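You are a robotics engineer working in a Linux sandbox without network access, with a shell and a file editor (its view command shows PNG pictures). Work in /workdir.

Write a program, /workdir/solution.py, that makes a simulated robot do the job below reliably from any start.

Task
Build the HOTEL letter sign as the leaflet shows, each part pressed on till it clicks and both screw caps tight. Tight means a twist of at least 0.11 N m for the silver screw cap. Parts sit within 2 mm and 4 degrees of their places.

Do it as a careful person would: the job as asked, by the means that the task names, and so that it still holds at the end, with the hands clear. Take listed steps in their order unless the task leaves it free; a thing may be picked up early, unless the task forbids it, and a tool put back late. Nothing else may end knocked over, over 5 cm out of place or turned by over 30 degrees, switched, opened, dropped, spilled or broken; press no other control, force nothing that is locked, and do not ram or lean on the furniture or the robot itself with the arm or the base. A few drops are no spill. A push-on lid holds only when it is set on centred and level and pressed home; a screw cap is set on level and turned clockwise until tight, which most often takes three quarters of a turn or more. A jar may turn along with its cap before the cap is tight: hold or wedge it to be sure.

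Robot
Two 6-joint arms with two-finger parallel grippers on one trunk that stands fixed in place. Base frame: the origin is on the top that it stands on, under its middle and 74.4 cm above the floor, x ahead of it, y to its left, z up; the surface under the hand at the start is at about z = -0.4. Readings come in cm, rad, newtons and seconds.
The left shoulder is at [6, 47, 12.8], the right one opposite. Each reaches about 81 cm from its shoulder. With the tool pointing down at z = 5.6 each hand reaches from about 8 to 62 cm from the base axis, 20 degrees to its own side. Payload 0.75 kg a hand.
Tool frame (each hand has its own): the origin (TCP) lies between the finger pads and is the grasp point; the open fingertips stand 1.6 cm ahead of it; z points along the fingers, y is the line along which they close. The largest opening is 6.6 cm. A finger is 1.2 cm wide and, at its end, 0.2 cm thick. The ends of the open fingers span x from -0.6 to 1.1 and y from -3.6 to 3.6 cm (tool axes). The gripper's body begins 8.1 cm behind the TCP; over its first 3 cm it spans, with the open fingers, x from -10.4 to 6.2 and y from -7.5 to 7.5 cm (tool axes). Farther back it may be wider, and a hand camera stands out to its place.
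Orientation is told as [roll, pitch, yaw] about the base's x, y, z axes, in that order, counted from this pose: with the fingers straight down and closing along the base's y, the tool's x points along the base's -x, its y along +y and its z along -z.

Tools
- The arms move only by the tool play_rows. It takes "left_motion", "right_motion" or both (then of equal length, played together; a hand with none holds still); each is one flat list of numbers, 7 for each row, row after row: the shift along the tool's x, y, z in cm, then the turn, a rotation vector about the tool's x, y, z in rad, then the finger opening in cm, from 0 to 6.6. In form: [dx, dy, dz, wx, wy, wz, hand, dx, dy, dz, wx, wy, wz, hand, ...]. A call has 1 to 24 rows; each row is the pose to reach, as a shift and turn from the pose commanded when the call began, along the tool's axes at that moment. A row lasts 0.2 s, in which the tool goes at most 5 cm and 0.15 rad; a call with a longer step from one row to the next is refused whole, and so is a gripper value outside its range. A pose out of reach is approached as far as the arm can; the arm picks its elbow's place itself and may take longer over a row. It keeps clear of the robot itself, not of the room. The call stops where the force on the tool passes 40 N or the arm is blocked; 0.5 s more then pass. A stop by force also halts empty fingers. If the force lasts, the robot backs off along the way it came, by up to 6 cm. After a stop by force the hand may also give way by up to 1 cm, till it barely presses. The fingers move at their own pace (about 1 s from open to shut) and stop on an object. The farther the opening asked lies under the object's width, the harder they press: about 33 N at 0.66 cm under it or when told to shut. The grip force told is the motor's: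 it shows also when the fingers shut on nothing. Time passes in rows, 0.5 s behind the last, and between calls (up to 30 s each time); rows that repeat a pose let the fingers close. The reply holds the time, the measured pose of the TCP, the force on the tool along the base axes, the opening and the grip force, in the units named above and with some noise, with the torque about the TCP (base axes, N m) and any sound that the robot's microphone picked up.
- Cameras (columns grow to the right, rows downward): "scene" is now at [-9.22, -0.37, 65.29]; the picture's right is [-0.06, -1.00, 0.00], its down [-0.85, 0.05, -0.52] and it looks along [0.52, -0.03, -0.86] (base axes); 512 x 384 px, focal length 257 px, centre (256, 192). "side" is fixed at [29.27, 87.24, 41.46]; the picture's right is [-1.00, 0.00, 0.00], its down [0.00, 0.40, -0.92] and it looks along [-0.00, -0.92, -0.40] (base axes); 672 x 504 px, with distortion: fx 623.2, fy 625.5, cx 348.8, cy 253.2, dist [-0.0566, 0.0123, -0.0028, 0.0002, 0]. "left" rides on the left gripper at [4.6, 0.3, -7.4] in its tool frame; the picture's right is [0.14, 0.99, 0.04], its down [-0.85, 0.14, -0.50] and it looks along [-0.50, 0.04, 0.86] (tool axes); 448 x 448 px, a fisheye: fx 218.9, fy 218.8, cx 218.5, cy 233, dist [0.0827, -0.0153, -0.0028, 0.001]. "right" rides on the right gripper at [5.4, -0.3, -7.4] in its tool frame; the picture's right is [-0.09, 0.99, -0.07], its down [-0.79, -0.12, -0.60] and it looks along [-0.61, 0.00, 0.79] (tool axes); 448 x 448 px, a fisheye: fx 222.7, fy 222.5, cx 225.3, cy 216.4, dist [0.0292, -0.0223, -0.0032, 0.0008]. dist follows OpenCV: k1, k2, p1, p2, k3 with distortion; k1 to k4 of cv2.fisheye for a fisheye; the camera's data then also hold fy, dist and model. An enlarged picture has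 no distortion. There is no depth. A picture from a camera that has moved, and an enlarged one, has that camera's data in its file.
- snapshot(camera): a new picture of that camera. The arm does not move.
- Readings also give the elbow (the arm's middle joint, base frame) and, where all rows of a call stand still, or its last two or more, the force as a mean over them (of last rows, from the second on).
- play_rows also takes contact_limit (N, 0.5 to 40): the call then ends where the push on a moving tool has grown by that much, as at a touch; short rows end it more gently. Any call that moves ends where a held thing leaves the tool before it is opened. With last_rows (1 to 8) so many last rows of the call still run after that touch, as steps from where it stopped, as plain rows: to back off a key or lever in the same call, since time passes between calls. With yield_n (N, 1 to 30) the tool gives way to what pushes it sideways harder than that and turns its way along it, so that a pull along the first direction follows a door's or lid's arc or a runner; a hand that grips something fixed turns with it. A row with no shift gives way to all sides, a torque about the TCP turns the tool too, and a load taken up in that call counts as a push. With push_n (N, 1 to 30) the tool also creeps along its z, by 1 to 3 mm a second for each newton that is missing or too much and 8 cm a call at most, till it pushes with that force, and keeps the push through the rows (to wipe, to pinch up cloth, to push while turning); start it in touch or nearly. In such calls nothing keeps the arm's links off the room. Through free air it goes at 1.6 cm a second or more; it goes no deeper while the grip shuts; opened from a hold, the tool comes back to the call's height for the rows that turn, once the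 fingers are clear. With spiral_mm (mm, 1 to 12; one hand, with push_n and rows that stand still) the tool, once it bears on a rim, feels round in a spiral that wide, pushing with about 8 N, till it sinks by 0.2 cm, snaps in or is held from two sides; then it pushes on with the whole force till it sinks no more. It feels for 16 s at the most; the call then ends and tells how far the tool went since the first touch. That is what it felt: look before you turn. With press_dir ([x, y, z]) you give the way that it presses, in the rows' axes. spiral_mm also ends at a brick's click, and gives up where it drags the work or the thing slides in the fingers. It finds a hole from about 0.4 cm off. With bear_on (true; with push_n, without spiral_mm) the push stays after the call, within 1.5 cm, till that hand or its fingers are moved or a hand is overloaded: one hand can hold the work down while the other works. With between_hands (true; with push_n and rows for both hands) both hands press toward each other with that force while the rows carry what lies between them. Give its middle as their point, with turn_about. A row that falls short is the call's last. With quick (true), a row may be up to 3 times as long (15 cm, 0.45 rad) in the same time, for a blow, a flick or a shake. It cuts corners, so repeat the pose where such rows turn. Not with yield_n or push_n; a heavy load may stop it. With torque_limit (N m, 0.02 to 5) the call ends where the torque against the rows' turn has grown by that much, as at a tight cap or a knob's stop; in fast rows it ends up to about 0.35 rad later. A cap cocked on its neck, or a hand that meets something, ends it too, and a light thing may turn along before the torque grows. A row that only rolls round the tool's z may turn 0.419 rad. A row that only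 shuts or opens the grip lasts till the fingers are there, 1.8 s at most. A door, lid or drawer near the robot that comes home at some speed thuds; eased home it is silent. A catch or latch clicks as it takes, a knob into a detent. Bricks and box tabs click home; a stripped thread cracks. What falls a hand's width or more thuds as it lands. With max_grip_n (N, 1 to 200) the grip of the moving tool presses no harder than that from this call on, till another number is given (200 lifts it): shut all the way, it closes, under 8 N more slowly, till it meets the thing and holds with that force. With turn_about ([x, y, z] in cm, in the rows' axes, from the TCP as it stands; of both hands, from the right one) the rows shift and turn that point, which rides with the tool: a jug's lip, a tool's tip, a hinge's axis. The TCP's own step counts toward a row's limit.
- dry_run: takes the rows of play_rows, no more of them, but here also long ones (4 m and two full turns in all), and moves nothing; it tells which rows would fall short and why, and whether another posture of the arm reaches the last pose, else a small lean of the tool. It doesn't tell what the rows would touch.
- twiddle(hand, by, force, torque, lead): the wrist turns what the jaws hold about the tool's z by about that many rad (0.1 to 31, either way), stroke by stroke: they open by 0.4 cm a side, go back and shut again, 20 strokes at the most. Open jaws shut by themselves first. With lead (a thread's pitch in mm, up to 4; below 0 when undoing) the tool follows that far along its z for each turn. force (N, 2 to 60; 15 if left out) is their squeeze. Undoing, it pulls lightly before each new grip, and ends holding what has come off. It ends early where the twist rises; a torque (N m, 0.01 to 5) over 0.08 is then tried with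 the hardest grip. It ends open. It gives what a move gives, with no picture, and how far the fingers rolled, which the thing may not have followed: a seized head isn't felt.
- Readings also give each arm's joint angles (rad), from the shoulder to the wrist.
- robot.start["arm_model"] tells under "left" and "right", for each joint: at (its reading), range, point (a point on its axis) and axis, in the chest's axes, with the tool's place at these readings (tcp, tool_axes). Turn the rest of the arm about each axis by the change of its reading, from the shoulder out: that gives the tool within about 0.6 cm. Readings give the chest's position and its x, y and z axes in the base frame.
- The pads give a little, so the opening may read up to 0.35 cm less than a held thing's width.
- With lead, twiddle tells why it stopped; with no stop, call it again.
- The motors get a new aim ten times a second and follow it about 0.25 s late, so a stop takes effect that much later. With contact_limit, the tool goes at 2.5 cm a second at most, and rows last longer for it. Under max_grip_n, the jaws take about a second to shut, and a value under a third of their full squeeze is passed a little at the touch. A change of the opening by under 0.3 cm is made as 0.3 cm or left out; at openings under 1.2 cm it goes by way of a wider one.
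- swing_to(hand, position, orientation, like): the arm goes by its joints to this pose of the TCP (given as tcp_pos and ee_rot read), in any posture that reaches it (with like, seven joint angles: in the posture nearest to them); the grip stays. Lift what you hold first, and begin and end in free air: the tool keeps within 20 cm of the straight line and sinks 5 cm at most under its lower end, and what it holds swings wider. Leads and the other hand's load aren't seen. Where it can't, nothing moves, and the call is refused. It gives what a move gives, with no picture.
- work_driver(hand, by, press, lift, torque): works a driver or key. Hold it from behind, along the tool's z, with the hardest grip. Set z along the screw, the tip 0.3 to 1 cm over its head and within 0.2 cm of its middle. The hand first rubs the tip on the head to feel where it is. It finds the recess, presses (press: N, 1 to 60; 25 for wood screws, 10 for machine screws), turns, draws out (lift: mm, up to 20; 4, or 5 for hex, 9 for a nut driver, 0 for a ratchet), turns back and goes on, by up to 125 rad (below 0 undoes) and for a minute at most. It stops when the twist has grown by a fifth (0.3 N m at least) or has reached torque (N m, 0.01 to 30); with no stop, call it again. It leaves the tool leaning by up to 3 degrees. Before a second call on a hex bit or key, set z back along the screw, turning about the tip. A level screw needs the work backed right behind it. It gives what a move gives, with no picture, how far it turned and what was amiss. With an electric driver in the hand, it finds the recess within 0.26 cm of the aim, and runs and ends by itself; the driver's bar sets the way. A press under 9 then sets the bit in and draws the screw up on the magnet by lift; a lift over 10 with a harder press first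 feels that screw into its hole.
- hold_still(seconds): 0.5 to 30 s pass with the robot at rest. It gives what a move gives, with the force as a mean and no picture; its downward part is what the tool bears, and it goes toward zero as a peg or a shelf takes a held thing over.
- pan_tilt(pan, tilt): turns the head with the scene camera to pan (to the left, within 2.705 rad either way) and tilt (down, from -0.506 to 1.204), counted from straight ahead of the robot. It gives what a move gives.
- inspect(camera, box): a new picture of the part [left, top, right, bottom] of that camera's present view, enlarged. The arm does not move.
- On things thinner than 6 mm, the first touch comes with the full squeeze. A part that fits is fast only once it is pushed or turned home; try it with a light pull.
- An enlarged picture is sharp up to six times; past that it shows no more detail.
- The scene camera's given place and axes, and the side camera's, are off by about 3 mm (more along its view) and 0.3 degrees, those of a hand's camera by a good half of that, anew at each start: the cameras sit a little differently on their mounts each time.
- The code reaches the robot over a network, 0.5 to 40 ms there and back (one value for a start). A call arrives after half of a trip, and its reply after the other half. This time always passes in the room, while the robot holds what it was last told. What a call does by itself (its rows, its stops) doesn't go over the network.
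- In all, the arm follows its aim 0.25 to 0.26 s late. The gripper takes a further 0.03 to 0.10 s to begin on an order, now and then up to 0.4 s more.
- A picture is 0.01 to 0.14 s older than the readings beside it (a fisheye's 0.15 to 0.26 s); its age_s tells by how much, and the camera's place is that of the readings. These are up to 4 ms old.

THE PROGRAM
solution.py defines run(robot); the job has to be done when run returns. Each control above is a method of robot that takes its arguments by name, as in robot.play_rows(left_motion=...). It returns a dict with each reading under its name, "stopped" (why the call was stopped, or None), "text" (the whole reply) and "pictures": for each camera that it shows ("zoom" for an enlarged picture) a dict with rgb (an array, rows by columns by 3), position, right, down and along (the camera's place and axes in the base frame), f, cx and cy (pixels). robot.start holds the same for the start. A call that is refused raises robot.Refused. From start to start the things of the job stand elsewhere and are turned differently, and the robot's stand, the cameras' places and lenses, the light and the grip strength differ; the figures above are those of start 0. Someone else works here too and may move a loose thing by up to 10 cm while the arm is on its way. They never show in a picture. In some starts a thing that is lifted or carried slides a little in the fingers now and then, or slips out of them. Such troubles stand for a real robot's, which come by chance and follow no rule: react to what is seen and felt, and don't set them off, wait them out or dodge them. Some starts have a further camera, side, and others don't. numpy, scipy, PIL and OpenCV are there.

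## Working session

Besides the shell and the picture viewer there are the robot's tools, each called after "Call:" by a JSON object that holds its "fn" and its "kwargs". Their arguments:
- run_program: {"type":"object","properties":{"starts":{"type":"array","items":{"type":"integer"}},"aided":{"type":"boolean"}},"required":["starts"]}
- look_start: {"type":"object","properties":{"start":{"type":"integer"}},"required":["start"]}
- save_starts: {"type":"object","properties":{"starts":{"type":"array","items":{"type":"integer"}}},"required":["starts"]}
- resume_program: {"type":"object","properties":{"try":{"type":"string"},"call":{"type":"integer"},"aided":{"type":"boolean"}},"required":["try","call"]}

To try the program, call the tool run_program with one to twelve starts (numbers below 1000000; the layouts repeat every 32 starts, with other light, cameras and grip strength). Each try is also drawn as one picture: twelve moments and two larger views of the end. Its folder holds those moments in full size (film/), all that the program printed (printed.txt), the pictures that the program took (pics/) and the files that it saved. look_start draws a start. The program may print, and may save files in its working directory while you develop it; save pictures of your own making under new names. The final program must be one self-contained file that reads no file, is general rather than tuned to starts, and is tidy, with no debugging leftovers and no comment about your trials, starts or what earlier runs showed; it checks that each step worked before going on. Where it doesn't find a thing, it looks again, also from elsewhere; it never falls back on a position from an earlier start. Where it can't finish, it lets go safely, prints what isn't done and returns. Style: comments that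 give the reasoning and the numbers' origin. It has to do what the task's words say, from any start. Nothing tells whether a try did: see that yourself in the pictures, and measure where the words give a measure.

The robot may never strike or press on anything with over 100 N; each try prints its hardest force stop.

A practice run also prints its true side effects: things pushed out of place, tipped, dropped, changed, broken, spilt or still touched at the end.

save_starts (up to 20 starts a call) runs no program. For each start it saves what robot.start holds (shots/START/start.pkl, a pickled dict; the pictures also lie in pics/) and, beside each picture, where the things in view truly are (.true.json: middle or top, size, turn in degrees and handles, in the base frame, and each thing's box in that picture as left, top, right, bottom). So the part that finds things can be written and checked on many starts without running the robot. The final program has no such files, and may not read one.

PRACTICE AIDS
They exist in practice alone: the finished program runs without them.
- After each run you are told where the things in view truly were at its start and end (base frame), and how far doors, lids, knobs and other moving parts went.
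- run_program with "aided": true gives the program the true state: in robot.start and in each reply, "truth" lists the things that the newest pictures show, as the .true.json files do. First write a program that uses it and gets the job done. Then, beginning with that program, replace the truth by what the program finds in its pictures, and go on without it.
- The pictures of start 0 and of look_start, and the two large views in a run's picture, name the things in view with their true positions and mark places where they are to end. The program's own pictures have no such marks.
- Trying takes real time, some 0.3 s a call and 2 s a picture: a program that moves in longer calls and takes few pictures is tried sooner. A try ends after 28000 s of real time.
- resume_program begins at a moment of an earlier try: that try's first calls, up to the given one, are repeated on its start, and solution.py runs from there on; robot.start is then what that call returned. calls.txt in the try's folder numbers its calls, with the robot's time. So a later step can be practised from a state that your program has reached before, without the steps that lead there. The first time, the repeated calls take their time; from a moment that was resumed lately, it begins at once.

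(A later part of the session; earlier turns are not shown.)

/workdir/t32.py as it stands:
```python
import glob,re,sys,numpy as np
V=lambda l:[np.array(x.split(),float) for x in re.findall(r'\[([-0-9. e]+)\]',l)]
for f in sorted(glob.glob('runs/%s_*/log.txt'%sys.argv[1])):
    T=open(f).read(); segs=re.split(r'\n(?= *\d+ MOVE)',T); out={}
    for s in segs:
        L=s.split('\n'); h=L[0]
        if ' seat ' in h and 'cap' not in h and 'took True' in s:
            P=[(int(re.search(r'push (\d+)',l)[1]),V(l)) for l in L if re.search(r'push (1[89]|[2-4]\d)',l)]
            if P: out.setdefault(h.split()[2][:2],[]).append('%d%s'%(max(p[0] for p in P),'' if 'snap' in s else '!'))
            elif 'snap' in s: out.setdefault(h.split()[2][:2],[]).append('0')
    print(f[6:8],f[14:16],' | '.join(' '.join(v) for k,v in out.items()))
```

Call:
{"fn": "run_program", "kwargs": {"starts": [117,118,119,122,123,124,125,127,135,144,147,140]}}

```text
start 117: the program ran to its end; ended at 1787 s after 1089 calls; force stops 0; side effects: none; picture: runs/036_start117/film.png
truly, at the start (base frame, cm): grey light module middle [35.1, 25.4, 1.3], turned -76.0 degrees; grey light module middle [47.5, 16.6, 1.3], turned 136.0 degrees; grey light module middle [45.9, 9.5, 1.3], turned 43.0 degrees; grey light module middle [34.6, -22.4, 1.3], turned 175.0 degrees; grey light module middle [46.2, -5.1, 1.3], turned -141.0 degrees; white letter h block middle [39.7, 1.6, 1.9], turned 89.0 degrees; white letter o block middle [40.2, -6.5, 1.9], turned 26.0 degrees; white letter t block middle [50.0, 34.3, 1.4], turned 127.0 degrees; white letter e block middle [38.5, 18.9, 1.9], turned 97.0 degrees; white letter l block middle [36.9, 11.4, 1.9], turned -102.0 degrees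; yellow letter h face middle [17.4, -37.5, 1.0], turned -173.0 degrees; yellow letter o face middle [37.9, -15.3, 1.1], turned 84.0 degrees; yellow letter t face middle [43.4, -23.9, 1.1], turned -163.0 degrees; yellow letter e face middle [46.2, -46.1, 0.8], turned -68.0 degrees; yellow letter l face middle [36.4, -40.1, 1.1], turned -93.0 degrees; red light bar middle [49.0, -20.4, 1.4], turned 94.0 degrees
truly, at the end (base frame, cm): grey light module middle [35.1, 25.4, 1.3], turned -76.0 degrees; grey light module middle [26.1, 9.5, 2.0], turned -88.0 degrees; grey light module middle [26.8, -12.8, 2.0], turned 92.0 degrees; grey light module middle [27.0, -20.2, 2.0], turned -88.0 degrees; grey light module middle [26.4, 2.0, 2.0], turned 91.0 degrees; white letter h block middle [39.7, 1.6, 1.9], turned 89.0 degrees; white letter o block middle [40.2, -6.5, 1.9], turned 26.0 degrees; white letter t block middle [50.0, 34.4, 1.4], turned 126.0 degrees; white letter e block middle [38.5, 18.9, 1.9], turned 97.0 degrees; white letter l block middle [36.9, 11.4, 1.9], turned -102.0 degrees; yellow letter h face middle [17.3, -37.5, 1.0], turned -175.0 degrees; yellow letter o face middle [37.9, -15.3, 1.1], turned 84.0 degrees; yellow letter t face middle [43.4, -23.9, 1.1], turned -163.0 degrees; yellow letter e face middle [46.2, -46.1, 0.8], turned -68.0 degrees; yellow letter l face middle [36.4, -40.1, 1.1], turned -93.0 degrees; red light bar middle [49.0, -20.4, 1.4], turned 94.0 degrees
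Not done: module 3, block 1, block 2, block 3, block 4, block 5, face 1, face 2, face 3, face 4, face 5, bar 1, cap 1, cap 2

start 118: the program ran to its end; ended at 1558 s after 876 calls; force stops 0; side effects: none; picture: runs/036_start118/film.png
truly, at the start (base frame, cm): grey light module middle [43.2, 34.4, 0.8], turned -161.0 degrees; grey light module middle [51.1, 11.5, 0.8], turned 124.0 degrees; grey light module middle [50.4, 20.8, 0.8], turned -179.0 degrees; grey light module middle [51.5, 6.8, 0.8], turned -109.0 degrees; grey light module middle [50.3, 0.7, 1.0], turned 170.0 degrees; white letter h block middle [43.1, 0.7, 1.6], turned -91.0 degrees; white letter o block middle [43.3, 8.7, 1.6], turned -4.0 degrees; white letter t block middle [43.6, 42.4, 1.0], turned -112.0 degrees; white letter e block middle [42.7, 25.5, 1.6], turned 8.0 degrees; white letter l block middle [42.8, 16.9, 1.6], turned 105.0 degrees; yellow letter h face middle [24.3, -33.7, 0.8], turned -151.0 degrees; yellow letter o face middle [47.5, -22.8, 0.8], turned -178.0 degrees; yellow letter t face middle [47.0, -41.1, -0.1], turned 149.0 degrees; yellow letter e face middle [42.5, -14.2, 0.8], turned 172.0 degrees; yellow letter l face middle [42.9, -6.3, 0.8], turned -91.0 degrees; red light bar middle [52.6, -15.7, 1.1], turned -76.0 degrees
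truly, at the end (base frame, cm): grey light module middle [30.5, 1.2, 1.6], turned -87.0 degrees; grey light module middle [31.2, -11.8, 1.6], turned 93.0 degrees; grey light module middle [30.1, 10.2, 1.6], turned -87.0 degrees; grey light module middle [30.8, -4.4, 1.6], turned 93.0 degrees; grey light module middle [29.7, 17.6, 1.6], turned -88.0 degrees; white letter h block middle [29.8, 15.8, 2.7], turned 92.0 degrees; white letter o block middle [30.2, 8.5, 2.7], turned 93.0 degrees; white letter t block middle [30.5, 1.2, 2.7], turned -88.0 degrees; white letter e block middle [30.9, -6.2, 2.7], turned -87.0 degrees; white letter l block middle [31.3, -13.5, 2.7], turned -87.0 degrees; yellow letter h face middle [29.8, 15.8, 4.0], turned -88.0 degrees; yellow letter o face middle [30.2, 8.5, 4.0], turned -88.0 degrees; yellow letter t face middle [30.5, 1.2, 4.0], turned -87.0 degrees; yellow letter e face middle [30.9, -6.2, 4.0], turned -87.0 degrees; yellow letter l face middle [31.3, -13.5, 4.0], turned -87.0 degrees; red light bar middle [24.7, 0.9, 1.7], turned -87.0 degrees
The sign is built.

start 119: the program ran to its end; ended at 1420 s after 812 calls; force stops 0; side effects: none; picture: runs/036_start119/film.png
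truly, at the start (base frame, cm): grey light module middle [48.6, 27.4, 1.3], turned -178.0 degrees; grey light module middle [47.2, 10.7, 1.3], turned 150.0 degrees; grey light module middle [47.9, 16.5, 1.4], turned 45.0 degrees; grey light module middle [46.3, 3.3, 1.3], turned -139.0 degrees; grey light module middle [46.6, -3.5, 1.3], turned -34.0 degrees; white letter h block middle [39.1, 8.1, 2.0], turned -177.0 degrees; white letter o block middle [39.2, -0.2, 2.0], turned 91.0 degrees; white letter t block middle [39.5, 38.5, 1.9], turned -23.0 degrees; white letter e block middle [36.9, 29.8, 2.0], turned 170.0 degrees; white letter l block middle [39.5, 16.8, 2.0], turned 94.0 degrees; yellow letter h face middle [39.2, -8.5, 1.2], turned -106.0 degrees; yellow letter o face middle [22.4, -35.9, 1.2], turned 124.0 degrees; yellow letter t face middle [41.7, -34.0, 1.2], turned -135.0 degrees; yellow letter e face middle [39.3, -18.8, 1.2], turned -104.0 degrees; yellow letter l face middle [39.7, -26.6, 1.2], turned -93.0 degrees; red light bar middle [48.2, -14.9, 1.5], turned 76.0 degrees
truly, at the end (base frame, cm): grey light module middle [26.8, -0.3, 2.1], turned -89.0 degrees; grey light module middle [27.0, -13.7, 2.1], turned 91.0 degrees; grey light module middle [26.7, 16.7, 2.1], turned 90.0 degrees; grey light module middle [26.9, -6.1, 2.1], turned 90.0 degrees; grey light module middle [26.7, 9.1, 2.1], turned -89.0 degrees; white letter h block middle [26.7, 14.9, 3.2], turned -89.0 degrees; white letter o block middle [26.8, 7.3, 3.2], turned -90.0 degrees; white letter t block middle [26.8, -0.3, 3.2], turned -89.0 degrees; white letter e block middle [26.9, -7.9, 3.2], turned -89.0 degrees; white letter l block middle [27.0, -15.5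, 3.2], turned -90.0 degrees; yellow letter h face middle [26.7, 14.9, 4.5], turned -89.0 degrees; yellow letter o face middle [26.8, 7.3, 4.5], turned -89.0 degrees; yellow letter t face middle [26.8, -0.3, 4.5], turned -89.0 degrees; yellow letter e face middle [26.9, -7.9, 4.5], turned -89.0 degrees; yellow letter l face middle [27.0, -15.5, 4.5], turned -90.0 degrees; red light bar middle [20.8, -0.3, 2.2], turned -89.0 degrees
The sign is built.

start 122: the program ran to its end; ended at 1420 s after 794 calls; force stops 0; side effects: none; picture: runs/036_start122/film.png
truly, at the start (base frame, cm): grey light module middle [32.2, 23.7, 0.8], turned 5.0 degrees; grey light module middle [44.1, 22.5, 0.9], turned 71.0 degrees; grey light module middle [44.9, 17.9, 0.8], turned -112.0 degrees; grey light module middle [46.2, 8.9, 0.8], turned 123.0 degrees; grey light module middle [44.3, -1.9, 0.8], turned 6.0 degrees; white letter h block middle [36.5, 7.0, 1.5], turned 70.0 degrees; white letter o block middle [41.1, 30.5, 1.5], turned 107.0 degrees; white letter t block middle [38.3, -1.3, 1.5], turned -84.0 degrees; white letter e block middle [35.0, 39.3, 1.1], turned -178.0 degrees; white letter l block middle [37.6, 15.4, 1.5], turned -156.0 degrees; yellow letter h face middle [24.1, -35.8, 0.7], turned -62.0 degrees; yellow letter o face middle [38.4, -8.5, 0.7], turned 40.0 degrees; yellow letter t face middle [48.4, -39.2, 0.2], turned 99.0 degrees; yellow letter e face middle [37.4, -30.8, 0.7], turned -50.0 degrees; yellow letter l face middle [42.1, -15.6, 0.7], turned 102.0 degrees; red light bar middle [49.1, -15.2, 1.0], turned 89.0 degrees
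truly, at the end (base frame, cm): grey light module middle [25.5, 6.7, 1.6], turned -85.0 degrees; grey light module middle [24.7, 14.1, 1.6], turned -85.0 degrees; grey light module middle [26.4, -2.4, 1.6], turned -85.0 degrees; grey light module middle [27.7, -15.4, 1.6], turned 96.0 degrees; grey light module middle [26.9, -8.0, 1.6], turned 96.0 degrees; white letter h block middle [24.9, 12.3, 2.6], turned 96.0 degrees; white letter o block middle [25.6, 4.9, 2.6], turned 95.0 degrees; white letter t block middle [26.4, -2.4, 2.6], turned -84.0 degrees; white letter e block middle [27.1, -9.8, 2.6], turned -84.0 degrees; white letter l block middle [27.8, -17.1, 2.6], turned -85.0 degrees; yellow letter h face middle [24.9, 12.3, 3.9], turned -84.0 degrees; yellow letter o face middle [25.6, 4.9, 3.9], turned -85.0 degrees; yellow letter t face middle [26.4, -2.4, 3.9], turned -84.0 degrees; yellow letter e face middle [27.1, -9.8, 3.9], turned -85.0 degrees; yellow letter l face middle [27.8, -17.1, 3.9], turned -85.0 degrees; red light bar middle [20.5, -3.0, 1.7], turned -84.0 degrees
The sign is built.

start 123: the program ran to its end; ended at 1441 s after 795 calls; force stops 0; side effects: none; picture: runs/036_start123/film.png
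truly, at the start (base frame, cm): grey light module middle [39.8, 30.8, 0.2], turned 82.0 degrees; grey light module middle [48.7, 13.0, 1.2], turned -17.0 degrees; grey light module middle [48.3, 6.4, 1.2], turned 154.0 degrees; grey light module middle [50.7, -1.1, 1.2], turned 64.0 degrees; grey light module middle [47.4, -13.3, 1.1], turned 153.0 degrees; white letter h block middle [39.7, -0.4, 1.8], turned -106.0 degrees; white letter o block middle [40.6, 18.2, 1.8], turned 140.0 degrees; white letter t block middle [53.1, 22.8, 1.8], turned 79.0 degrees; white letter e block middle [41.4, -8.3, 1.8], turned -95.0 degrees; white letter l block middle [39.3, 8.8, 1.8], turned -89.0 degrees; yellow letter h face middle [41.7, -43.7, 1.0], turned 134.0 degrees; yellow letter o face middle [38.7, -15.6, 1.0], turned -103.0 degrees; yellow letter t face middle [39.0, -31.4, 1.0], turned 166.0 degrees; yellow letter e face middle [25.8, -47.3, 0.1], turned 65.0 degrees; yellow letter l face middle [40.7, -22.4, 1.0], turned 98.0 degrees; red light bar middle [47.9, -23.2, 1.3], turned 75.0 degrees
truly, at the end (base frame, cm): grey light module middle [29.0, -7.3, 1.8], turned -91.0 degrees; grey light module middle [29.5, 9.0, 1.8], turned -92.0 degrees; grey light module middle [28.7, -20.1, 1.8], turned 89.0 degrees; grey light module middle [29.3, 1.7, 1.8], turned -92.0 degrees; grey light module middle [28.9, -12.8, 1.8], turned -91.0 degrees; white letter h block middle [29.4, 7.2, 2.9], turned 88.0 degrees; white letter o block middle [29.2, 0.0, 2.9], turned 88.0 degrees; white letter t block middle [29.0, -7.3, 2.9], turned -91.0 degrees; white letter e block middle [28.8, -14.5, 2.9], turned -91.0 degrees; white letter l block middle [28.6, -21.8, 2.9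], turned -92.0 degrees; yellow letter h face middle [29.4, 7.2, 4.2], turned -92.0 degrees; yellow letter o face middle [29.2, 0.0, 4.2], turned -91.0 degrees; yellow letter t face middle [29.0, -7.3, 4.2], turned -91.0 degrees; yellow letter e face middle [28.8, -14.5, 4.2], turned -91.0 degrees; yellow letter l face middle [28.6, -21.8, 4.2], turned -92.0 degrees; red light bar middle [23.3, -7.1, 2.0], turned -92.0 degrees
The sign is built.

start 124: the program ran to its end; ended at 1425 s after 789 calls; force stops 0; side effects: none; picture: runs/036_start124/film.png
truly, at the start (base frame, cm): grey light module middle [46.9, 36.1, 1.1], turned -109.0 degrees; grey light module middle [47.3, 31.1, 1.3], turned -74.0 degrees; grey light module middle [49.2, 23.0, 1.1], turned -178.0 degrees; grey light module middle [51.2, 8.9, 1.1], turned 125.0 degrees; grey light module middle [49.6, 4.6, 1.1], turned 45.0 degrees; white letter h block middle [37.2, 39.4, 1.9], turned -132.0 degrees; white letter o block middle [43.1, 7.9, 1.9], turned -67.0 degrees; white letter t block middle [41.1, 17.0, 1.9], turned 26.0 degrees; white letter e block middle [45.5, 48.4, 1.5], turned -155.0 degrees; white letter l block middle [38.6, 30.2, 1.9], turned -80.0 degrees; yellow letter h face middle [42.8, -0.6, 1.0], turned -76.0 degrees; yellow letter o face middle [42.8, -11.7, 1.0], turned -84.0 degrees; yellow letter t face middle [50.1, -27.5, 1.0], turned -30.0 degrees; yellow letter e face middle [27.8, -25.2, 1.0], turned -96.0 degrees; yellow letter l face middle [43.8, -19.6, 1.0], turned 92.0 degrees; red light bar middle [53.4, -10.5, 1.4], turned 87.0 degrees
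truly, at the end (base frame, cm): grey light module middle [30.0, 4.9, 2.0], turned -83.0 degrees; grey light module middle [28.0, 21.9, 2.0], turned 97.0 degrees; grey light module middle [31.6, -8.5, 2.0], turned 97.0 degrees; grey light module middle [30.7, -0.9, 2.0], turned -83.0 degrees; grey light module middle [28.9, 14.3, 2.0], turned 97.0 degrees; white letter h block middle [28.2, 20.1, 3.1], turned -82.0 degrees; white letter o block middle [29.1, 12.5, 3.1], turned -82.0 degrees; white letter t block middle [30.0, 4.9, 3.1], turned -83.0 degrees; white letter e block middle [30.9, -2.7, 3.1], turned -83.0 degrees; white letter l block middle [31.8, -10.3, 3.1], turned -82.0 degrees; yellow letter h face middle [28.2, 20.1, 4.4], turned 98.0 degrees; yellow letter o face middle [29.1, 12.5, 4.4], turned 98.0 degrees; yellow letter t face middle [30.0, 4.9, 4.4], turned -83.0 degrees; yellow letter e face middle [30.9, -2.7, 4.4], turned -83.0 degrees; yellow letter l face middle [31.8, -10.3, 4.4], turned -82.0 degrees; red light bar middle [24.0, 4.2, 2.1], turned 97.0 degrees
The sign is built.

start 125: the program ran to its end; ended at 1422 s after 776 calls; force stops 0; side effects: none; picture: runs/036_start125/film.png
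truly, at the start (base frame, cm): grey light module middle [51.2, 34.0, 1.2], turned 20.0 degrees; grey light module middle [48.3, 18.5, 1.2], turned 42.0 degrees; grey light module middle [50.5, 12.4, 1.3], turned 134.0 degrees; grey light module middle [48.5, 4.6, 1.2], turned 163.0 degrees; grey light module middle [53.6, 2.4, 1.2], turned -126.0 degrees; white letter h block middle [42.4, 5.4, 1.9], turned 1.0 degrees; white letter o block middle [44.7, -3.2, 1.9], turned 100.0 degrees; white letter t block middle [36.4, 34.1, 1.9], turned 111.0 degrees; white letter e block middle [39.2, 22.0, 1.9], turned 92.0 degrees; white letter l block middle [41.7, 14.1, 1.9], turned 104.0 degrees; yellow letter h face middle [46.8, -18.8, 1.1], turned 32.0 degrees; yellow letter o face middle [44.9, -10.4, 1.1], turned 111.0 degrees; yellow letter t face middle [51.4, -34.9, 1.1], turned 105.0 degrees; yellow letter e face middle [48.0, -28.6, 1.1], turned 102.0 degrees; yellow letter l face middle [34.6, -35.5, 1.1], turned 72.0 degrees; red light bar middle [53.7, -17.5, 1.5], turned -86.0 degrees
truly, at the end (base frame, cm): grey light module middle [32.8, -17.8, 2.0], turned 97.0 degrees; grey light module middle [30.0, 5.0, 2.0], turned -83.0 degrees; grey light module middle [29.1, 12.6, 2.0], turned -83.0 degrees; grey light module middle [31.9, -10.2, 2.0], turned 97.0 degrees; grey light module middle [31.2, -4.4, 2.0], turned 97.0 degrees; white letter h block middle [29.3, 10.8, 3.1], turned 97.0 degrees; white letter o block middle [30.3, 3.2, 3.1], turned -83.0 degrees; white letter t block middle [31.2, -4.4, 3.1], turned -83.0 degrees; white letter e block middle [32.1, -12.0, 3.1], turned -83.0 degrees; white letter l block middle [33.0, -19.6, 3.1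], turned -83.0 degrees; yellow letter h face middle [29.3, 10.8, 4.5], turned -83.0 degrees; yellow letter o face middle [30.3, 3.2, 4.5], turned 97.0 degrees; yellow letter t face middle [31.2, -4.4, 4.5], turned -83.0 degrees; yellow letter e face middle [32.1, -12.0, 4.5], turned -83.0 degrees; yellow letter l face middle [33.0, -19.6, 4.5], turned -83.0 degrees; red light bar middle [25.1, -5.1, 2.1], turned 97.0 degrees
The sign is built.

start 127: the program ran to its end; ended at 1240 s after 706 calls; force stops 0; side effects: none; picture: runs/036_start127/film.png
truly, at the start (base frame, cm): grey light module middle [52.8, 28.3, 0.5], turned -116.0 degrees; grey light module middle [45.7, 22.8, 1.4], turned 10.0 degrees; grey light module middle [44.4, 12.5, 1.4], turned 64.0 degrees; grey light module middle [45.8, 4.9, 1.4], turned 117.0 degrees; grey light module middle [48.0, -4.6, 1.4], turned 7.0 degrees; white letter h block middle [38.5, 7.4, 1.9], turned 91.0 degrees; white letter o block middle [36.0, 33.6, 1.9], turned -156.0 degrees; white letter t block middle [48.0, 35.2, 1.9], turned -132.0 degrees; white letter e block middle [38.6, 17.4, 1.9], turned 174.0 degrees; white letter l block middle [40.3, -0.6, 1.9], turned -73.0 degrees; yellow letter h face middle [38.8, -8.7, 1.1], turned -96.0 degrees; yellow letter o face middle [35.3, -36.8, 1.1], turned -92.0 degrees; yellow letter t face middle [40.0, -18.0, 1.1], turned -6.0 degrees; yellow letter e face middle [17.6, -31.3, 1.1], turned 97.0 degrees; yellow letter l face middle [39.2, -26.9, 1.1], turned 86.0 degrees; red light bar middle [47.9, -16.5, 1.2], turned -80.0 degrees
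truly, at the end (base frame, cm): grey light module middle [26.8, -6.6, 2.0], turned 91.0 degrees; grey light module middle [26.5, 8.2, 2.0], turned -89.0 degrees; grey light module middle [26.7, -0.9, 2.0], turned 92.0 degrees; grey light module middle [26.3, 15.6, 2.0], turned -89.0 degrees; grey light module middle [26.9, -14.0, 2.0], turned 92.0 degrees; white letter h block middle [26.4, 13.8, 3.1], turned 92.0 degrees; white letter o block middle [26.5, 6.5, 3.1], turned -88.0 degrees; white letter t block middle [26.7, -0.9, 3.1], turned -88.0 degrees; white letter e block middle [26.8, -8.3, 3.1], turned -89.0 degrees; white letter l block middle [26.9, -15.7, 3.1], turned -88.0 degrees; yellow letter h face middle [26.4, 13.8, 4.4], turned -87.0 degrees; yellow letter o face middle [26.5, 6.5, 4.4], turned 92.0 degrees; yellow letter t face middle [26.7, -0.9, 4.4], turned -88.0 degrees; yellow letter e face middle [26.8, -8.3, 4.4], turned -88.0 degrees; yellow letter l face middle [26.9, -15.7, 4.4], turned -88.0 degrees; red light bar middle [20.8, -1.1, 2.1], turned 91.0 degrees
The sign is built.

start 135: the program ran to its end; ended at 1447 s after 831 calls; force stops 0; side effects: none; picture: runs/036_start135/film.png
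truly, at the start (base frame, cm): grey light module middle [53.5, 33.4, 1.2], turned 80.0 degrees; grey light module middle [48.6, 21.5, 1.4], turned -122.0 degrees; grey light module middle [49.9, 15.6, 1.4], turned 18.0 degrees; grey light module middle [49.5, 6.8, 1.4], turned 0.0 degrees; grey light module middle [47.6, 1.4, 1.4], turned 168.0 degrees; white letter h block middle [42.2, 7.9, 2.0], turned 68.0 degrees; white letter o block middle [41.0, 15.8, 2.0], turned 81.0 degrees; white letter t block middle [55.9, 26.5, 1.7], turned 119.0 degrees; white letter e block middle [40.2, -1.9, 2.0], turned 91.0 degrees; white letter l block middle [40.5, 24.7, 2.0], turned -102.0 degrees; yellow letter h face middle [41.5, -26.7, 1.2], turned 37.0 degrees; yellow letter o face middle [45.0, -18.1, 1.2], turned 146.0 degrees; yellow letter t face middle [43.9, -37.4, 1.2], turned -77.0 degrees; yellow letter e face middle [39.8, -9.4, 1.2], turned -89.0 degrees; yellow letter l face middle [25.4, -32.9, 1.2], turned -103.0 degrees; red light bar middle [50.8, -17.1, 1.6], turned 92.0 degrees
truly, at the end (base frame, cm): grey light module middle [28.8, 7.6, 2.1], turned -87.0 degrees; grey light module middle [29.1, -1.6, 2.1], turned 92.0 degrees; grey light module middle [28.5, 15.1, 2.1], turned -87.0 degrees; grey light module middle [29.6, -14.7, 2.1], turned -88.0 degrees; grey light module middle [29.3, -7.3, 2.1], turned -87.0 degrees; white letter h block middle [28.6, 13.3, 3.2], turned 94.0 degrees; white letter o block middle [28.9, 5.9, 3.2], turned 93.0 degrees; white letter t block middle [29.1, -1.6, 3.2], turned -87.0 degrees; white letter e block middle [29.4, -9.0, 3.2], turned -87.0 degrees; white letter l block middle [29.7, -16.5, 3.2],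 turned -88.0 degrees; yellow letter h face middle [28.6, 13.3, 4.5], turned -86.0 degrees; yellow letter o face middle [28.9, 5.9, 4.5], turned -86.0 degrees; yellow letter t face middle [29.1, -1.6, 4.5], turned -87.0 degrees; yellow letter e face middle [29.4, -9.0, 4.5], turned -87.0 degrees; yellow letter l face middle [29.7, -16.5, 4.5], turned -88.0 degrees; red light bar middle [23.2, -1.8, 2.2], turned -88.0 degrees
The sign is built.

start 144: the program ran to its end; ended at 1554 s after 880 calls; force stops 0; side effects: none; picture: runs/036_start144/film.png
truly, at the start (base frame, cm): grey light module middle [48.9, 31.1, 1.4], turned -82.0 degrees; grey light module middle [48.5, 16.7, 1.5], turned -170.0 degrees; grey light module middle [46.3, 9.0, 1.4], turned -22.0 degrees; grey light module middle [44.8, 18.1, 1.4], turned -10.0 degrees; grey light module middle [51.5, 7.0, 1.4], turned -84.0 degrees; white letter h block middle [42.3, 25.5, 2.1], turned 171.0 degrees; white letter o block middle [41.6, 5.1, 2.1], turned 56.0 degrees; white letter t block middle [43.5, -1.9, 2.1], turned 105.0 degrees; white letter e block middle [38.9, 37.2, 1.2], turned -99.0 degrees; white letter l block middle [41.0, 13.0, 2.1], turned 71.0 degrees; yellow letter h face middle [49.8, -36.2, 1.3], turned -33.0 degrees; yellow letter o face middle [43.3, -9.8, 1.3], turned -49.0 degrees; yellow letter t face middle [44.5, -27.7, 1.3], turned -26.0 degrees; yellow letter e face middle [34.1, -43.6, 0.9], turned -107.0 degrees; yellow letter l face middle [42.4, -19.7, 1.3], turned -86.0 degrees; red light bar middle [51.4, -19.5, 1.6], turned 114.0 degrees
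truly, at the end (base frame, cm): grey light module middle [30.4, -3.8, 2.2], turned 95.0 degrees; grey light module middle [29.2, 12.6, 2.2], turned 94.0 degrees; grey light module middle [30.8, -9.3, 2.2], turned 95.0 degrees; grey light module middle [31.3, -16.6, 2.2], turned 94.0 degrees; grey light module middle [29.7, 5.3, 2.2], turned 94.0 degrees; white letter h block middle [29.3, 10.8, 3.2], turned -85.0 degrees; white letter o block middle [29.9, 3.5, 3.2], turned 94.0 degrees; white letter t block middle [30.4, -3.8, 3.2], turned -84.0 degrees; white letter e block middle [30.9, -11.1, 3.2], turned -84.0 degrees; white letter l block middle [31.4, -18.4, 3.2], turned -86.0 degrees; yellow letter h face middle [29.3, 10.8, 4.5], turned 95.0 degrees; yellow letter o face middle [29.9, 3.5, 4.5], turned 95.0 degrees; yellow letter t face middle [30.4, -3.8, 4.5], turned -84.0 degrees; yellow letter e face middle [30.9, -11.1, 4.5], turned -84.0 degrees; yellow letter l face middle [31.4, -18.4, 4.5], turned -85.0 degrees; red light bar middle [24.6, -4.2, 2.3], turned 94.0 degrees
The sign is built.

start 147: the program ran to its end; ended at 1542 s after 889 calls; force stops 0; side effects: none; picture: runs/036_start147/film.png
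truly, at the start (base frame, cm): grey light module middle [43.7, 40.0, 0.6], turned 138.0 degrees; grey light module middle [44.2, 22.4, 1.5], turned 132.0 degrees; grey light module middle [47.8, 16.9, 1.5], turned -49.0 degrees; grey light module middle [46.9, 5.1, 1.5], turned -4.0 degrees; grey light module middle [49.7, -2.1, 1.5], turned 35.0 degrees; white letter h block middle [39.3, 16.6, 2.2], turned -135.0 degrees; white letter o block middle [40.1, -0.7, 2.2], turned 100.0 degrees; white letter t block middle [38.3, 8.3, 2.2], turned 82.0 degrees; white letter e block middle [51.0, 30.3, 2.0], turned -65.0 degrees; white letter l block middle [31.8, 28.3, 2.2], turned 13.0 degrees; yellow letter h face middle [41.2, -18.6, 1.3], turned 69.0 degrees; yellow letter o face middle [39.7, -9.9, 1.3], turned 77.0 degrees; yellow letter t face middle [21.6, -33.4, 1.3], turned 16.0 degrees; yellow letter e face middle [39.3, -25.3, 1.3], turned -114.0 degrees; yellow letter l face middle [39.4, -35.8, 1.3], turned 119.0 degrees; red light bar middle [48.7, -15.8, 1.4], turned 84.0 degrees
truly, at the end (base frame, cm): grey light module middle [26.7, -1.8, 2.2], turned 94.0 degrees; grey light module middle [26.1, 7.7, 2.2], turned -86.0 degrees; grey light module middle [27.5, -15.3, 2.2], turned -86.0 degrees; grey light module middle [25.6, 15.4, 2.2], turned -86.0 degrees; grey light module middle [27.0, -7.6, 2.2], turned 94.0 degrees; white letter h block middle [25.7, 13.6, 3.3], turned -86.0 degrees; white letter o block middle [26.2, 5.9, 3.3], turned -86.0 degrees; white letter t block middle [26.7, -1.8, 3.3], turned -86.0 degrees; white letter e block middle [27.1, -9.5, 3.3], turned -85.0 degrees; white letter l block middle [27.6, -17.1, 3.3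], turned -86.0 degrees; yellow letter h face middle [25.7, 13.6, 4.7], turned 95.0 degrees; yellow letter o face middle [26.2, 5.9, 4.7], turned -86.0 degrees; yellow letter t face middle [26.7, -1.8, 4.7], turned -86.0 degrees; yellow letter e face middle [27.1, -9.5, 4.7], turned -85.0 degrees; yellow letter l face middle [27.6, -17.1, 4.7], turned -86.0 degrees; red light bar middle [20.6, -2.2, 2.4], turned 94.0 degrees
The sign is built.

start 140: the program ran to its end; ended at 1423 s after 804 calls; force stops 0; side effects: none; picture: runs/036_start140/film.png
truly, at the start (base frame, cm): grey light module middle [45.6, 40.6, 0.2], turned -43.0 degrees; grey light module middle [45.4, 25.3, 1.2], turned -71.0 degrees; grey light module middle [45.8, 17.1, 1.2], turned 133.0 degrees; grey light module middle [49.4, 9.3, 1.2], turned -40.0 degrees; grey light module middle [46.3, 1.8, 1.2], turned -30.0 degrees; white letter h block middle [38.7, 8.2, 1.8], turned 93.0 degrees; white letter o block middle [36.0, 34.2, 1.8], turned 85.0 degrees; white letter t block middle [37.1, 16.7, 1.8], turned 166.0 degrees; white letter e block middle [38.6, 0.4, 1.8], turned 95.0 degrees; white letter l block middle [37.0, 26.6, 1.8], turned 103.0 degrees; yellow letter h face middle [38.8, -30.6, 1.0], turned 137.0 degrees; yellow letter o face middle [39.3, -9.0, 1.0], turned 163.0 degrees; yellow letter t face middle [41.7, -40.9, 0.5], turned 70.0 degrees; yellow letter e face middle [21.5, -36.0, 1.0], turned -122.0 degrees; yellow letter l face middle [42.1, -20.9, 1.0], turned 159.0 degrees; red light bar middle [50.6, -12.9, 1.3], turned 100.0 degrees
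truly, at the end (base frame, cm): grey light module middle [27.9, -6.8, 1.9], turned 96.0 degrees; grey light module middle [25.7, 15.8, 1.9], turned 96.0 degrees; grey light module middle [26.4, 8.2, 1.9], turned -84.0 degrees; grey light module middle [27.3, -1.1, 1.9], turned 96.0 degrees; grey light module middle [28.6, -14.3, 1.9], turned -84.0 degrees; white letter h block middle [25.9, 14.0, 3.0], turned 96.0 degrees; white letter o block middle [26.6, 6.4, 3.0], turned 97.0 degrees; white letter t block middle [27.3, -1.1, 3.0], turned -84.0 degrees; white letter e block middle [28.1, -8.6, 3.0], turned -84.0 degrees; white letter l block middle [28.8, -16.1, 3.0], turned -83.0 degrees; yellow letter h face middle [25.9, 14.0, 4.3], turned -84.0 degrees; yellow letter o face middle [26.6, 6.4, 4.3], turned -83.0 degrees; yellow letter t face middle [27.3, -1.1, 4.3], turned -84.0 degrees; yellow letter e face middle [28.1, -8.6, 4.3], turned -83.0 degrees; yellow letter l face middle [28.8, -16.1, 4.3], turned -83.0 degrees; red light bar middle [21.3, -1.7, 2.0], turned 96.0 degrees
The sign is built.
```

```bash
cd /workdir; ./chk 036; python3 t32.py 036
```

```text
117: 108 isn't where it was|126 isn't where it was|183 a fitted part has come loo|483 fingers didn't get the par|511 fingers didn't get the par|534 has just been moved|563 a fitted part has come loo|617 r:held thing left the tool|655 a fitted part has come loo|
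118: 306 isn't where it was|591 isn't where it was|
119: 647 isn't where it was|1232 l:held thing left the too|
122: 577 isn't where it was|
123: 
124: 
125: 
127: 
135: 416 a fitted part has come loo|569 isn't where it was|
140: 433 a fitted part has come loo|
144: 754 has just been moved|1365 isn't where it was|
147: 
036_start11  169 MOVE module  right [ 27 push [] stands [] ['a fitted part has come']
036_start11  549 MOVE module  right [ 26 push [] stands [] ['a fitted part has come']
036_start11  578 MOVE module  right [27. push [] stands [] ['stopped in row 6 (righ']
036_start11  643 MOVE module  right [ 27 push [] stands [] ['a fitted part has come']
036_start11  863 MOVE module  right [ 26 push [] stands [] ['a fitted part has come']
036_start11  964 MOVE module  right [ 27 push [] stands [] ['a fitted part has come']
036_start11 1081 MOVE module  right [ 26 push [] stands [] ['a fitted part has come']
036_start11 1202 MOVE module  right [ 26 push [] stands [] ['a fitted part has come']
036_start11 1378 MOVE module  right [26. push [] stands [] ['a fitted part has come']
036_start11 1439 MOVE module  right [ 26 push [] stands [] ['a fitted part has come']
036_start11 1576 MOVE module  right [26. push [] stands [] ['a fitted part has come']
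036_start11 1687 MOVE module  right [ 26 push [] stands [] ['a fitted part has come']
036_start127 take1.4 HAND SNAP p
036_start147 . take1.5 HAND p p take1.0 HAND take1.5 HAND SNAP p
4 16 16 16 16 16 16 16 16 16 16 16 
4:26,26 4:27,20 4:27,25 4:26,31 5:22,29 5:24,27 5:14,30 4:33,26 5:25,28 4:23,33 4:28,25 4:26,27 5:27,34 4:27,27 6:-7,25 5:19,36 5:30,19 6:23,29 6:18,32 5:27,25 5:28,33 5:31,28 
36 11 24 18 18 18 18 18 18 18 18 18 18 18 18 18 24
36 11 18 0 24 24 18 | 18 18 29 24 24 | 24 24 18 18 24 | 18
36 11 0 24 24 24 18 | 29 18 18 24 24 | 18 24 24 18 24 | 18
36 12 24 0 18 0 24 | 24 29 18 24 24 | 24 24 24 24 18 | 24
36 12 18 24 0 18 18 | 29 24 24 24 18 | 18 24 24 18 24 | 18
36 12 18 18 18 24 18 | 24 29 18 24 18 | 18 18 18 0 18 | 18
36 12 18 18 24 24 18 | 18 18 24 29 24 | 24 18 24 24 18 | 24
36 12 18 18 24 18 18 | 29 18 24 24 24 | 24 18 18 18 18
36 13 18 18 24 18 24 | 29 24 29 18 24 | 24 24 18 18 24 | 18
36 14 24 18 24 18 24 | 29 18 29 24 18 | 24 24 24 18 18 | 18
36 14 18 24 0 18 24 | 29 33 24 24 24 | 18 18 24 18 24 | 18
36 14 24 24 24 0 29 | 24 18 24 24 24 | 18 24 24 24 18
```

```bash
cd /workdir && ./lg 036_start117 | head -120
```

```text
 5 #1 SURVEY missing [] scale .952 [25.58 -7.1 1.5]
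 41 calibrated left #4 look .94/914 [-.73 -1.03 -1.56]
 54 calibrated right #7 look .93/762 [.05 .01 -.03]
 54 MOVE module right [34.79 -22.43 1.1] -> [27.25 -20.16 1.7] seat lean 0 0 w 1.14 cost .1 wall 174
 62 #8 look .91/964 [-.03 -.03 -.07] part .88 [-0 .03 -0 -0 -0 -0] [1 -1 0 0]
 71 #9 look .88/709 [.04 -.04 .01] took True .91 w 1.02 miss [-.12 .03 -.06]
 75 #10 look .96/385 [.09 -.03 -.04] hold .90 [0 -.02 -.09 0 -.03 0] w 1.02
 78 #11 look .96/370 [.01 -.01 -.03] hold .89 [-.01 -0 .06 -0 .02 0] w 1.02
 87 lower [.06 -.12 .47 -0 -0 0] [-.01 -.03 .12 .01 .01 -0] [-1.8 -3 10]
 90 #12 look .97/395 [-0 .06 .01] STANDS .94 [.01 -.08 -.03 -.01 0 -.01]
 95 lower [-3.1 -4 15.1]
 96 push 18 [27.31 -20.2 2.53] [.2 3.4 16.3]
 97 HEARD snap None [-.1 4.9 24.4]
 97 push 24 [27.29 -20.22 2.47] [-.1 4.9 24.4]
 99 push 0 [27.2 -20.27 2.49] [-.7 -.1 -.5]
 100 MOVE module left [35.4 25.42 1.12] -> [26.47 9.54 1.7] seat lean 0 0 w 1.14 cost .2 wall 236
 108 #13 look .42/263 [0 0 0] part .55 [1.05 .27 -.08 -1.52 -.4 -0] [.2 0 -.49 -1]
 108 #13 look .42/263 [0 0 0] took None .54/0.50 w 6.59 miss [.28 .06 5.62]
 108 MISHAP the part isn't where it was
 114 #14 SURVEY missing [] scale .952 [25.57 -7.11 1.51]
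 114 MOVE module left [35.41 25.44 1.12] -> [26.46 9.54 1.71] seat lean 0 0 w 1.14 cost .2 wall 258
 126 #15 look .38/217 [0 0 0] part .56 [.87 .08 .77 -1.03 -.64 -.23] [0 0 -.49 -1]
 126 #15 look .38/217 [0 0 0] took None .65/0.59 w 6.59 miss [.4 .02 5.15]
 126 MISHAP the part isn't where it was
 134 #16 SURVEY missing [] scale .952 [25.57 -7.11 1.51]
 134 MOVE module right [26.57 -19.78 3] -> [27.06 -12.73 1.72] seat lean 0 0 w 1.14 cost .2 wall 297
 157 #17 look .92/944 [-.09 -.06 .04] part .75 [.29 -.24 -.32 .15 .16 -.03] [1 -.96 0 0]
 157 #17 look .92/944 [-.09 -.06 .04] took False .63/0.75 w 6.59 miss [-.63 .4 5.28]
 157 MOVE module right [26.86 -20.02 2.68] -> [27.06 -12.73 1.72] seat lean 13 0 w 1.14 cost .8 wall 312
 161 #18 look .93/917 [.02 .02 .03] part .73 [.21 -.31 .34 -.15 -.16 .03] [1 -.96 0 -.1]
 161 #18 look .93/917 [.02 .02 .03] took False .73/0.91 w 6.59 miss [.96 -.44 4.39]
 161 MOVE module right [27.07 -20.33 3.02] -> [27.06 -12.73 1.72] seat lean 0 0 w 1.14 cost .2 wall 318
 165 #19 look .91/875 [-.02 .01 -.05] part .81 [-.03 .01 -.68 -.26 .06 .02] [1 -.96 0 -.62]
 165 #19 look .91/875 [-.02 .01 -.05] took False .62/0.81 w 6.59 miss [-.23 -.64 4.83]
 165 MOVE module right [27.05 -20.32 2.33] -> [27.06 -12.73 1.72] seat lean 16 0 w 1.14 cost .9 wall 323
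 169 #20 look .93/909 [-.01 -.01 -0] part .73 [.12 .22 -.4 .29 -.01 -.04] [1 -.99 0 -.62]
 169 #20 look .93/909 [-.01 -.01 -0] took False .63/0.91 w 6.59 miss [.14 1.23 4.91]
 169 MOVE module right [27.17 -20.1 1.93] -> [27.06 -12.73 1.72] seat lean 4 0 w 1.14 cost .8 wall 332
 173 #21 look .94/777 [.05 0 -.02] part .79 [.05 -.02 -.14 .03 -.03 .01] [1 -.99 0 -.62]
 181 #22 look .97/601 [-.03 -.01 -.02] took True .93 w 1.02 miss [-.06 -.04 -.15]
 183 HEARD pop None [-1.1 -1.4 1.1]
 183 MISHAP a fitted part has come loose
 196 lower [-2.32 -.02 .7 -0 -0 -2.88] [-2.32 .02 .55 -0 0 -2.88] [-1.8 -3.4 10.9]
 205 #23 SURVEY missing [('module' '')] scale .952 [25.52 -7.18 1.51]
 205 MOVE module right [27.24 -15.11 2.17] -> [27.2 -20.23 1.71] seat lean 0 0 w 1.14 cost .2 wall 401
 236 #24 look .91/475 [.15 -.05 -.04] part .83 [-.09 .06 -.02 -0 -0 -.01] [1 -.99 0 -1]
 243 #25 look .93/447 [.1 .09 -.02] took True .91 w 1.02 miss [-.1 -.07 -.14]
 250 #26 look .96/383 [.08 -.04 -.01] hold .91 [.15 -.02 -.04 0 -.01 0] w 1.02
 253 #27 look .96/350 [-.05 -.01 0] hold .94 [-.02 .01 .04 0 -.01 -.01] w 1.02
 258 lower [.07 -.03 .45 0 0 0] [-.02 -.01 .09 .01 .01 0] [-1.3 -2.7 11.5]
 261 #28 look .97/394 [.06 .05 .02] STANDS .96 [-.01 -.05 -.01 -.01 -0 -.01]
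 266 lower [-2.4 -3.5 14.8]
 267 HEARD snap None [-2.4 2.4 16]
 267 push 18 [27.22 -20.24 2.49] [-2.4 2.4 16]
 269 push 0 [27.2 -20.22 2.52] [.8 .3 2.7]
 270 MOVE module left [46.22 9.47 1.12] -> [26.61 2.04 1.72] seat lean 0 0 w 3.81 cost 2.2 wall 465
 279 #29 look .55/630 [-.77 -.79 .21] part .90 [.05 -.07 -.01 -.01 -0 -.01] [1 -.56 0 -1]
 292 #30 look .61/558 [-.66 .01 .52] took True .85 w 3.68 miss [-.01 .01 .02]
 295 #31 look .92/383 [-.12 -.08 -.42] hold .88 [.05 -.01 .1 0 -.01 -0] w 3.68
 298 #32 look .97/344 [-.08 .03 -.03] hold .93 [-0 .01 .02 -0 .01 -0] w 3.68
 305 lower [-.07 -.03 .69 0 -0 0] [-.11 -.05 .48 -0 -0 -0] [-2.4 3.4 9.8]
 310 push 0 [.02 .03 -.29 .01 -.02 0] [26.59 2.01 1.67] [-.1 -3.4 7.9]
 315 #33 look .94/428 [.25 -.32 -.34] STANDS .96 [.01 -.03 .05 -.02 -.02 -0]
 320 lower [-2.5 4 6.1]
 321 HEARD snap None [.3 -3.5 17.7]
 321 push 18 [26.49 2.15 2.26] [.3 -3.5 17.7]
 322 push 0 [26.41 2.24 2.3] [-1 2.7 -1.2]
 323 MOVE module left [47.77 16.58 1.12] -> [26.42 9.47 1.72] seat lean 10 10 w 1.14 cost 2.8 wall 527
 330 #34 look .92/922 [-.91 -.16 -.08] part .84 [-.04 -.01 -0 -0 -0 -0] [1 -1 0 0]
 339 #35 look .88/421 [-.18 -.08 .15] took True .83 w 1.02 miss [.03 .12 -.05]
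 344 #36 look .90/320 [.03 -.13 -.86] hold .92 [-.06 0 .05 -0 -.03 -0] w 1.02
 347 #37 look .95/275 [-.09 -.07 -.07] hold .92 [-.1 .01 .13 -.01 -.06 .01] w 1.02
 356 lower [-.03 .09 .48 0 0 0] [-.08 .07 .03 -.01 .01 0] [-1.1 2.6 7]
 359 #38 look .90/322 [.07 -.22 -.29] STANDS .96 [-.02 -0 .11 .02 .02 -.01]
 364 lower [-2 3.9 8.9]
 366 HEARD snap None [-1.5 -1.7 19]
 366 push 18 [26.44 9.48 2.22] [-1.5 -1.7 19]
 367 push 0 [26.45 9.49 2.24] [.9 -1.8 2.7]
 368 MOVE module right [46.47 -5.16 1.11] -> [23.85 4.61 2.15] stage lean 20 20 w 3.81 cost 3.8 wall 573
 377 #39 look .93/626 [-.02 .06 -.01] part .91 [-.03 .02 -0 -0 0 -.01] [1 0 0 -1]
 390 #40 look .94/483 [.06 -.03 .01] took True .88 w 3.68 miss [-0 .01 -.04]
 393 #41 look .94/303 [.01 -.11 -.03] hold .89 [-.1 -0 .03 -0 -.02 -0] w 3.68
 397 lower [-.7 -2.2 5.2]
 400 MOVE module right [23.73 4.66 2.15] -> [27 -12.81 1.72] seat lean 0 0 w 1.14 cost .2 wall 602
 404 #42 look .88/867 [.13 .03 .02] part .99 [.05 -.05 .02 -0 -0 -.01] [1 0 0 -1]
 413 #43 look .81/680 [-.04 .05 -0] took True .98 w 1.02 miss [0 -.04 -.1]
 415 #44 look .93/504 [.05 .03 -.06] hold .91 [.04 -.02 -.09 -.01 -.01 .01] w 1.02
 418 #45 look .91/408 [-.01 -.07 -.03] hold .91 [.05 -0 -.09 -0 .02 .01] w 1.02
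 425 lower [-.04 .02 .55 0 0 0] [.06 -.02 .45 0 0 0] [-2.6 -2.6 13.6]
 430 push 0 [.05 .05 .17 .01 .01 -.01] [27.05 -12.74 1.7] [-4.3 -1.3 10.1]
 433 #46 look .94/473 [-.02 .02 -.02] STANDS .98 [.04 -.03 .01 -.01 0 0]
 438 lower [-3.4 -4.5 14.6]
 439 HEARD snap None [-.6 3.4 16.3]
 439 push 18 [26.97 -12.87 2.42] [-.6 3.4 16.3]
 440 push 0 [26.97 -12.86 2.44] [-.3 -.9 1]
 445 #47 SURVEY missing [] scale .952 [25.53 -7.14 1.51]
 445 MOVE module right [26.34 -12.52 3] -> [26.86 -7.11 1.71] seat lean 0 0 w 1.14 cost .2 wall 692
 468 #48 look .89/1066 [-.04 -.03 .06] part .80 [.22 0 -.13 .37 .16 -.03] [1 -1 0 0]
 468 #48 look .89/1066 [-.04 -.03 .06] took False .63/0.80 w 6.59 miss [-.54 .28 5.12]
 468 MOVE module right [26.56 -12.51 2.87] -> [26.86 -7.11 1.71] seat lean 23 0 w 1.14 cost 1.0 wall 704
 470 #49 look .91/1040 [.03 .08 -.01] part .76 [.23 -.08 -.36 .1 .03 .02] [1 -1 0 0]
 483 #50 look .89/804 [-.05 0 -.03] took None .62 w .00 miss [.23 -.22 -.08]
 483 MISHAP the fingers didn't get the part
 489 #51 SURVEY missing [] scale .952 [25.53 -7.03 1.51]
 489 MOVE module right [26.34 -12.41 3] -> [26.86 -6.99 1.71] seat lean 0 0 w 1.14 cost .2 wall 730
 499 #52 look .92/615 [.05 -.11 -.09] part .79 [.64 -.29 -.64 1.59 -.29 .26] [0 -1 -1 0]
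 499 #52 look .92/615 [.05 -.11 -.09] took False .65/0.79 w 6.59 miss [-.55 1.61 7.07]
 499 MOVE module right [26.98 -12.7 2.36] -> [24.81 -4.3 2.08] stage lean 12 10 w 1.29 cost 7.0 wall 737
 502 #53 look .92/670 [.04 .23 -.02] part .67 [.15 -.01 .66 -1.58 .33 -.3] [1 -1 0 .34]
 502 #53 look .92/670 [.04 .23 -.02] took False .72/0.95 w 6.59 miss [-1.55 -1.62 5.08]
 502 MOVE module right [27.14 -12.71 3.02] -> [26.86 -6.99 1.71] seat lean 0 0 w 1.14 cost .2 wall 740
 504 #54 look .92/588 [.03 -.02 -.01] part .71 [.22 -.03 -0 -0 -0 .08] [1 -1 0 .23]
 511 #55 look .90/514 [-.08 .01 -.04] took None .64 w .00 miss [-.05 -.03 -.22]
 511 MISHAP the fingers didn't get the part
 520 #56 SURVEY missing [] scale .952 [25.53 -7.03 1.51]
 520 MOVE module right [26.45 -12.52 2.93] -> [29.83 -1.47 2.56] stage lean 30 40 w 3.81 cost 4.8 wall 763
 529 #57 look .92/1021 [-.02 -.04 .09] part .67 [.39 -.02 0 -0 -0 .04] [.2 -1 -1 0]
 534 #58 look .77/822 [-.04 -.03 -.05] took None .42 w 5.76 miss [.04 -1 1.58]
 534 MISHAP the part has just been moved
 541 #59 SURVEY missing [] scale .952 [25.53 -7.03 1.51]
```

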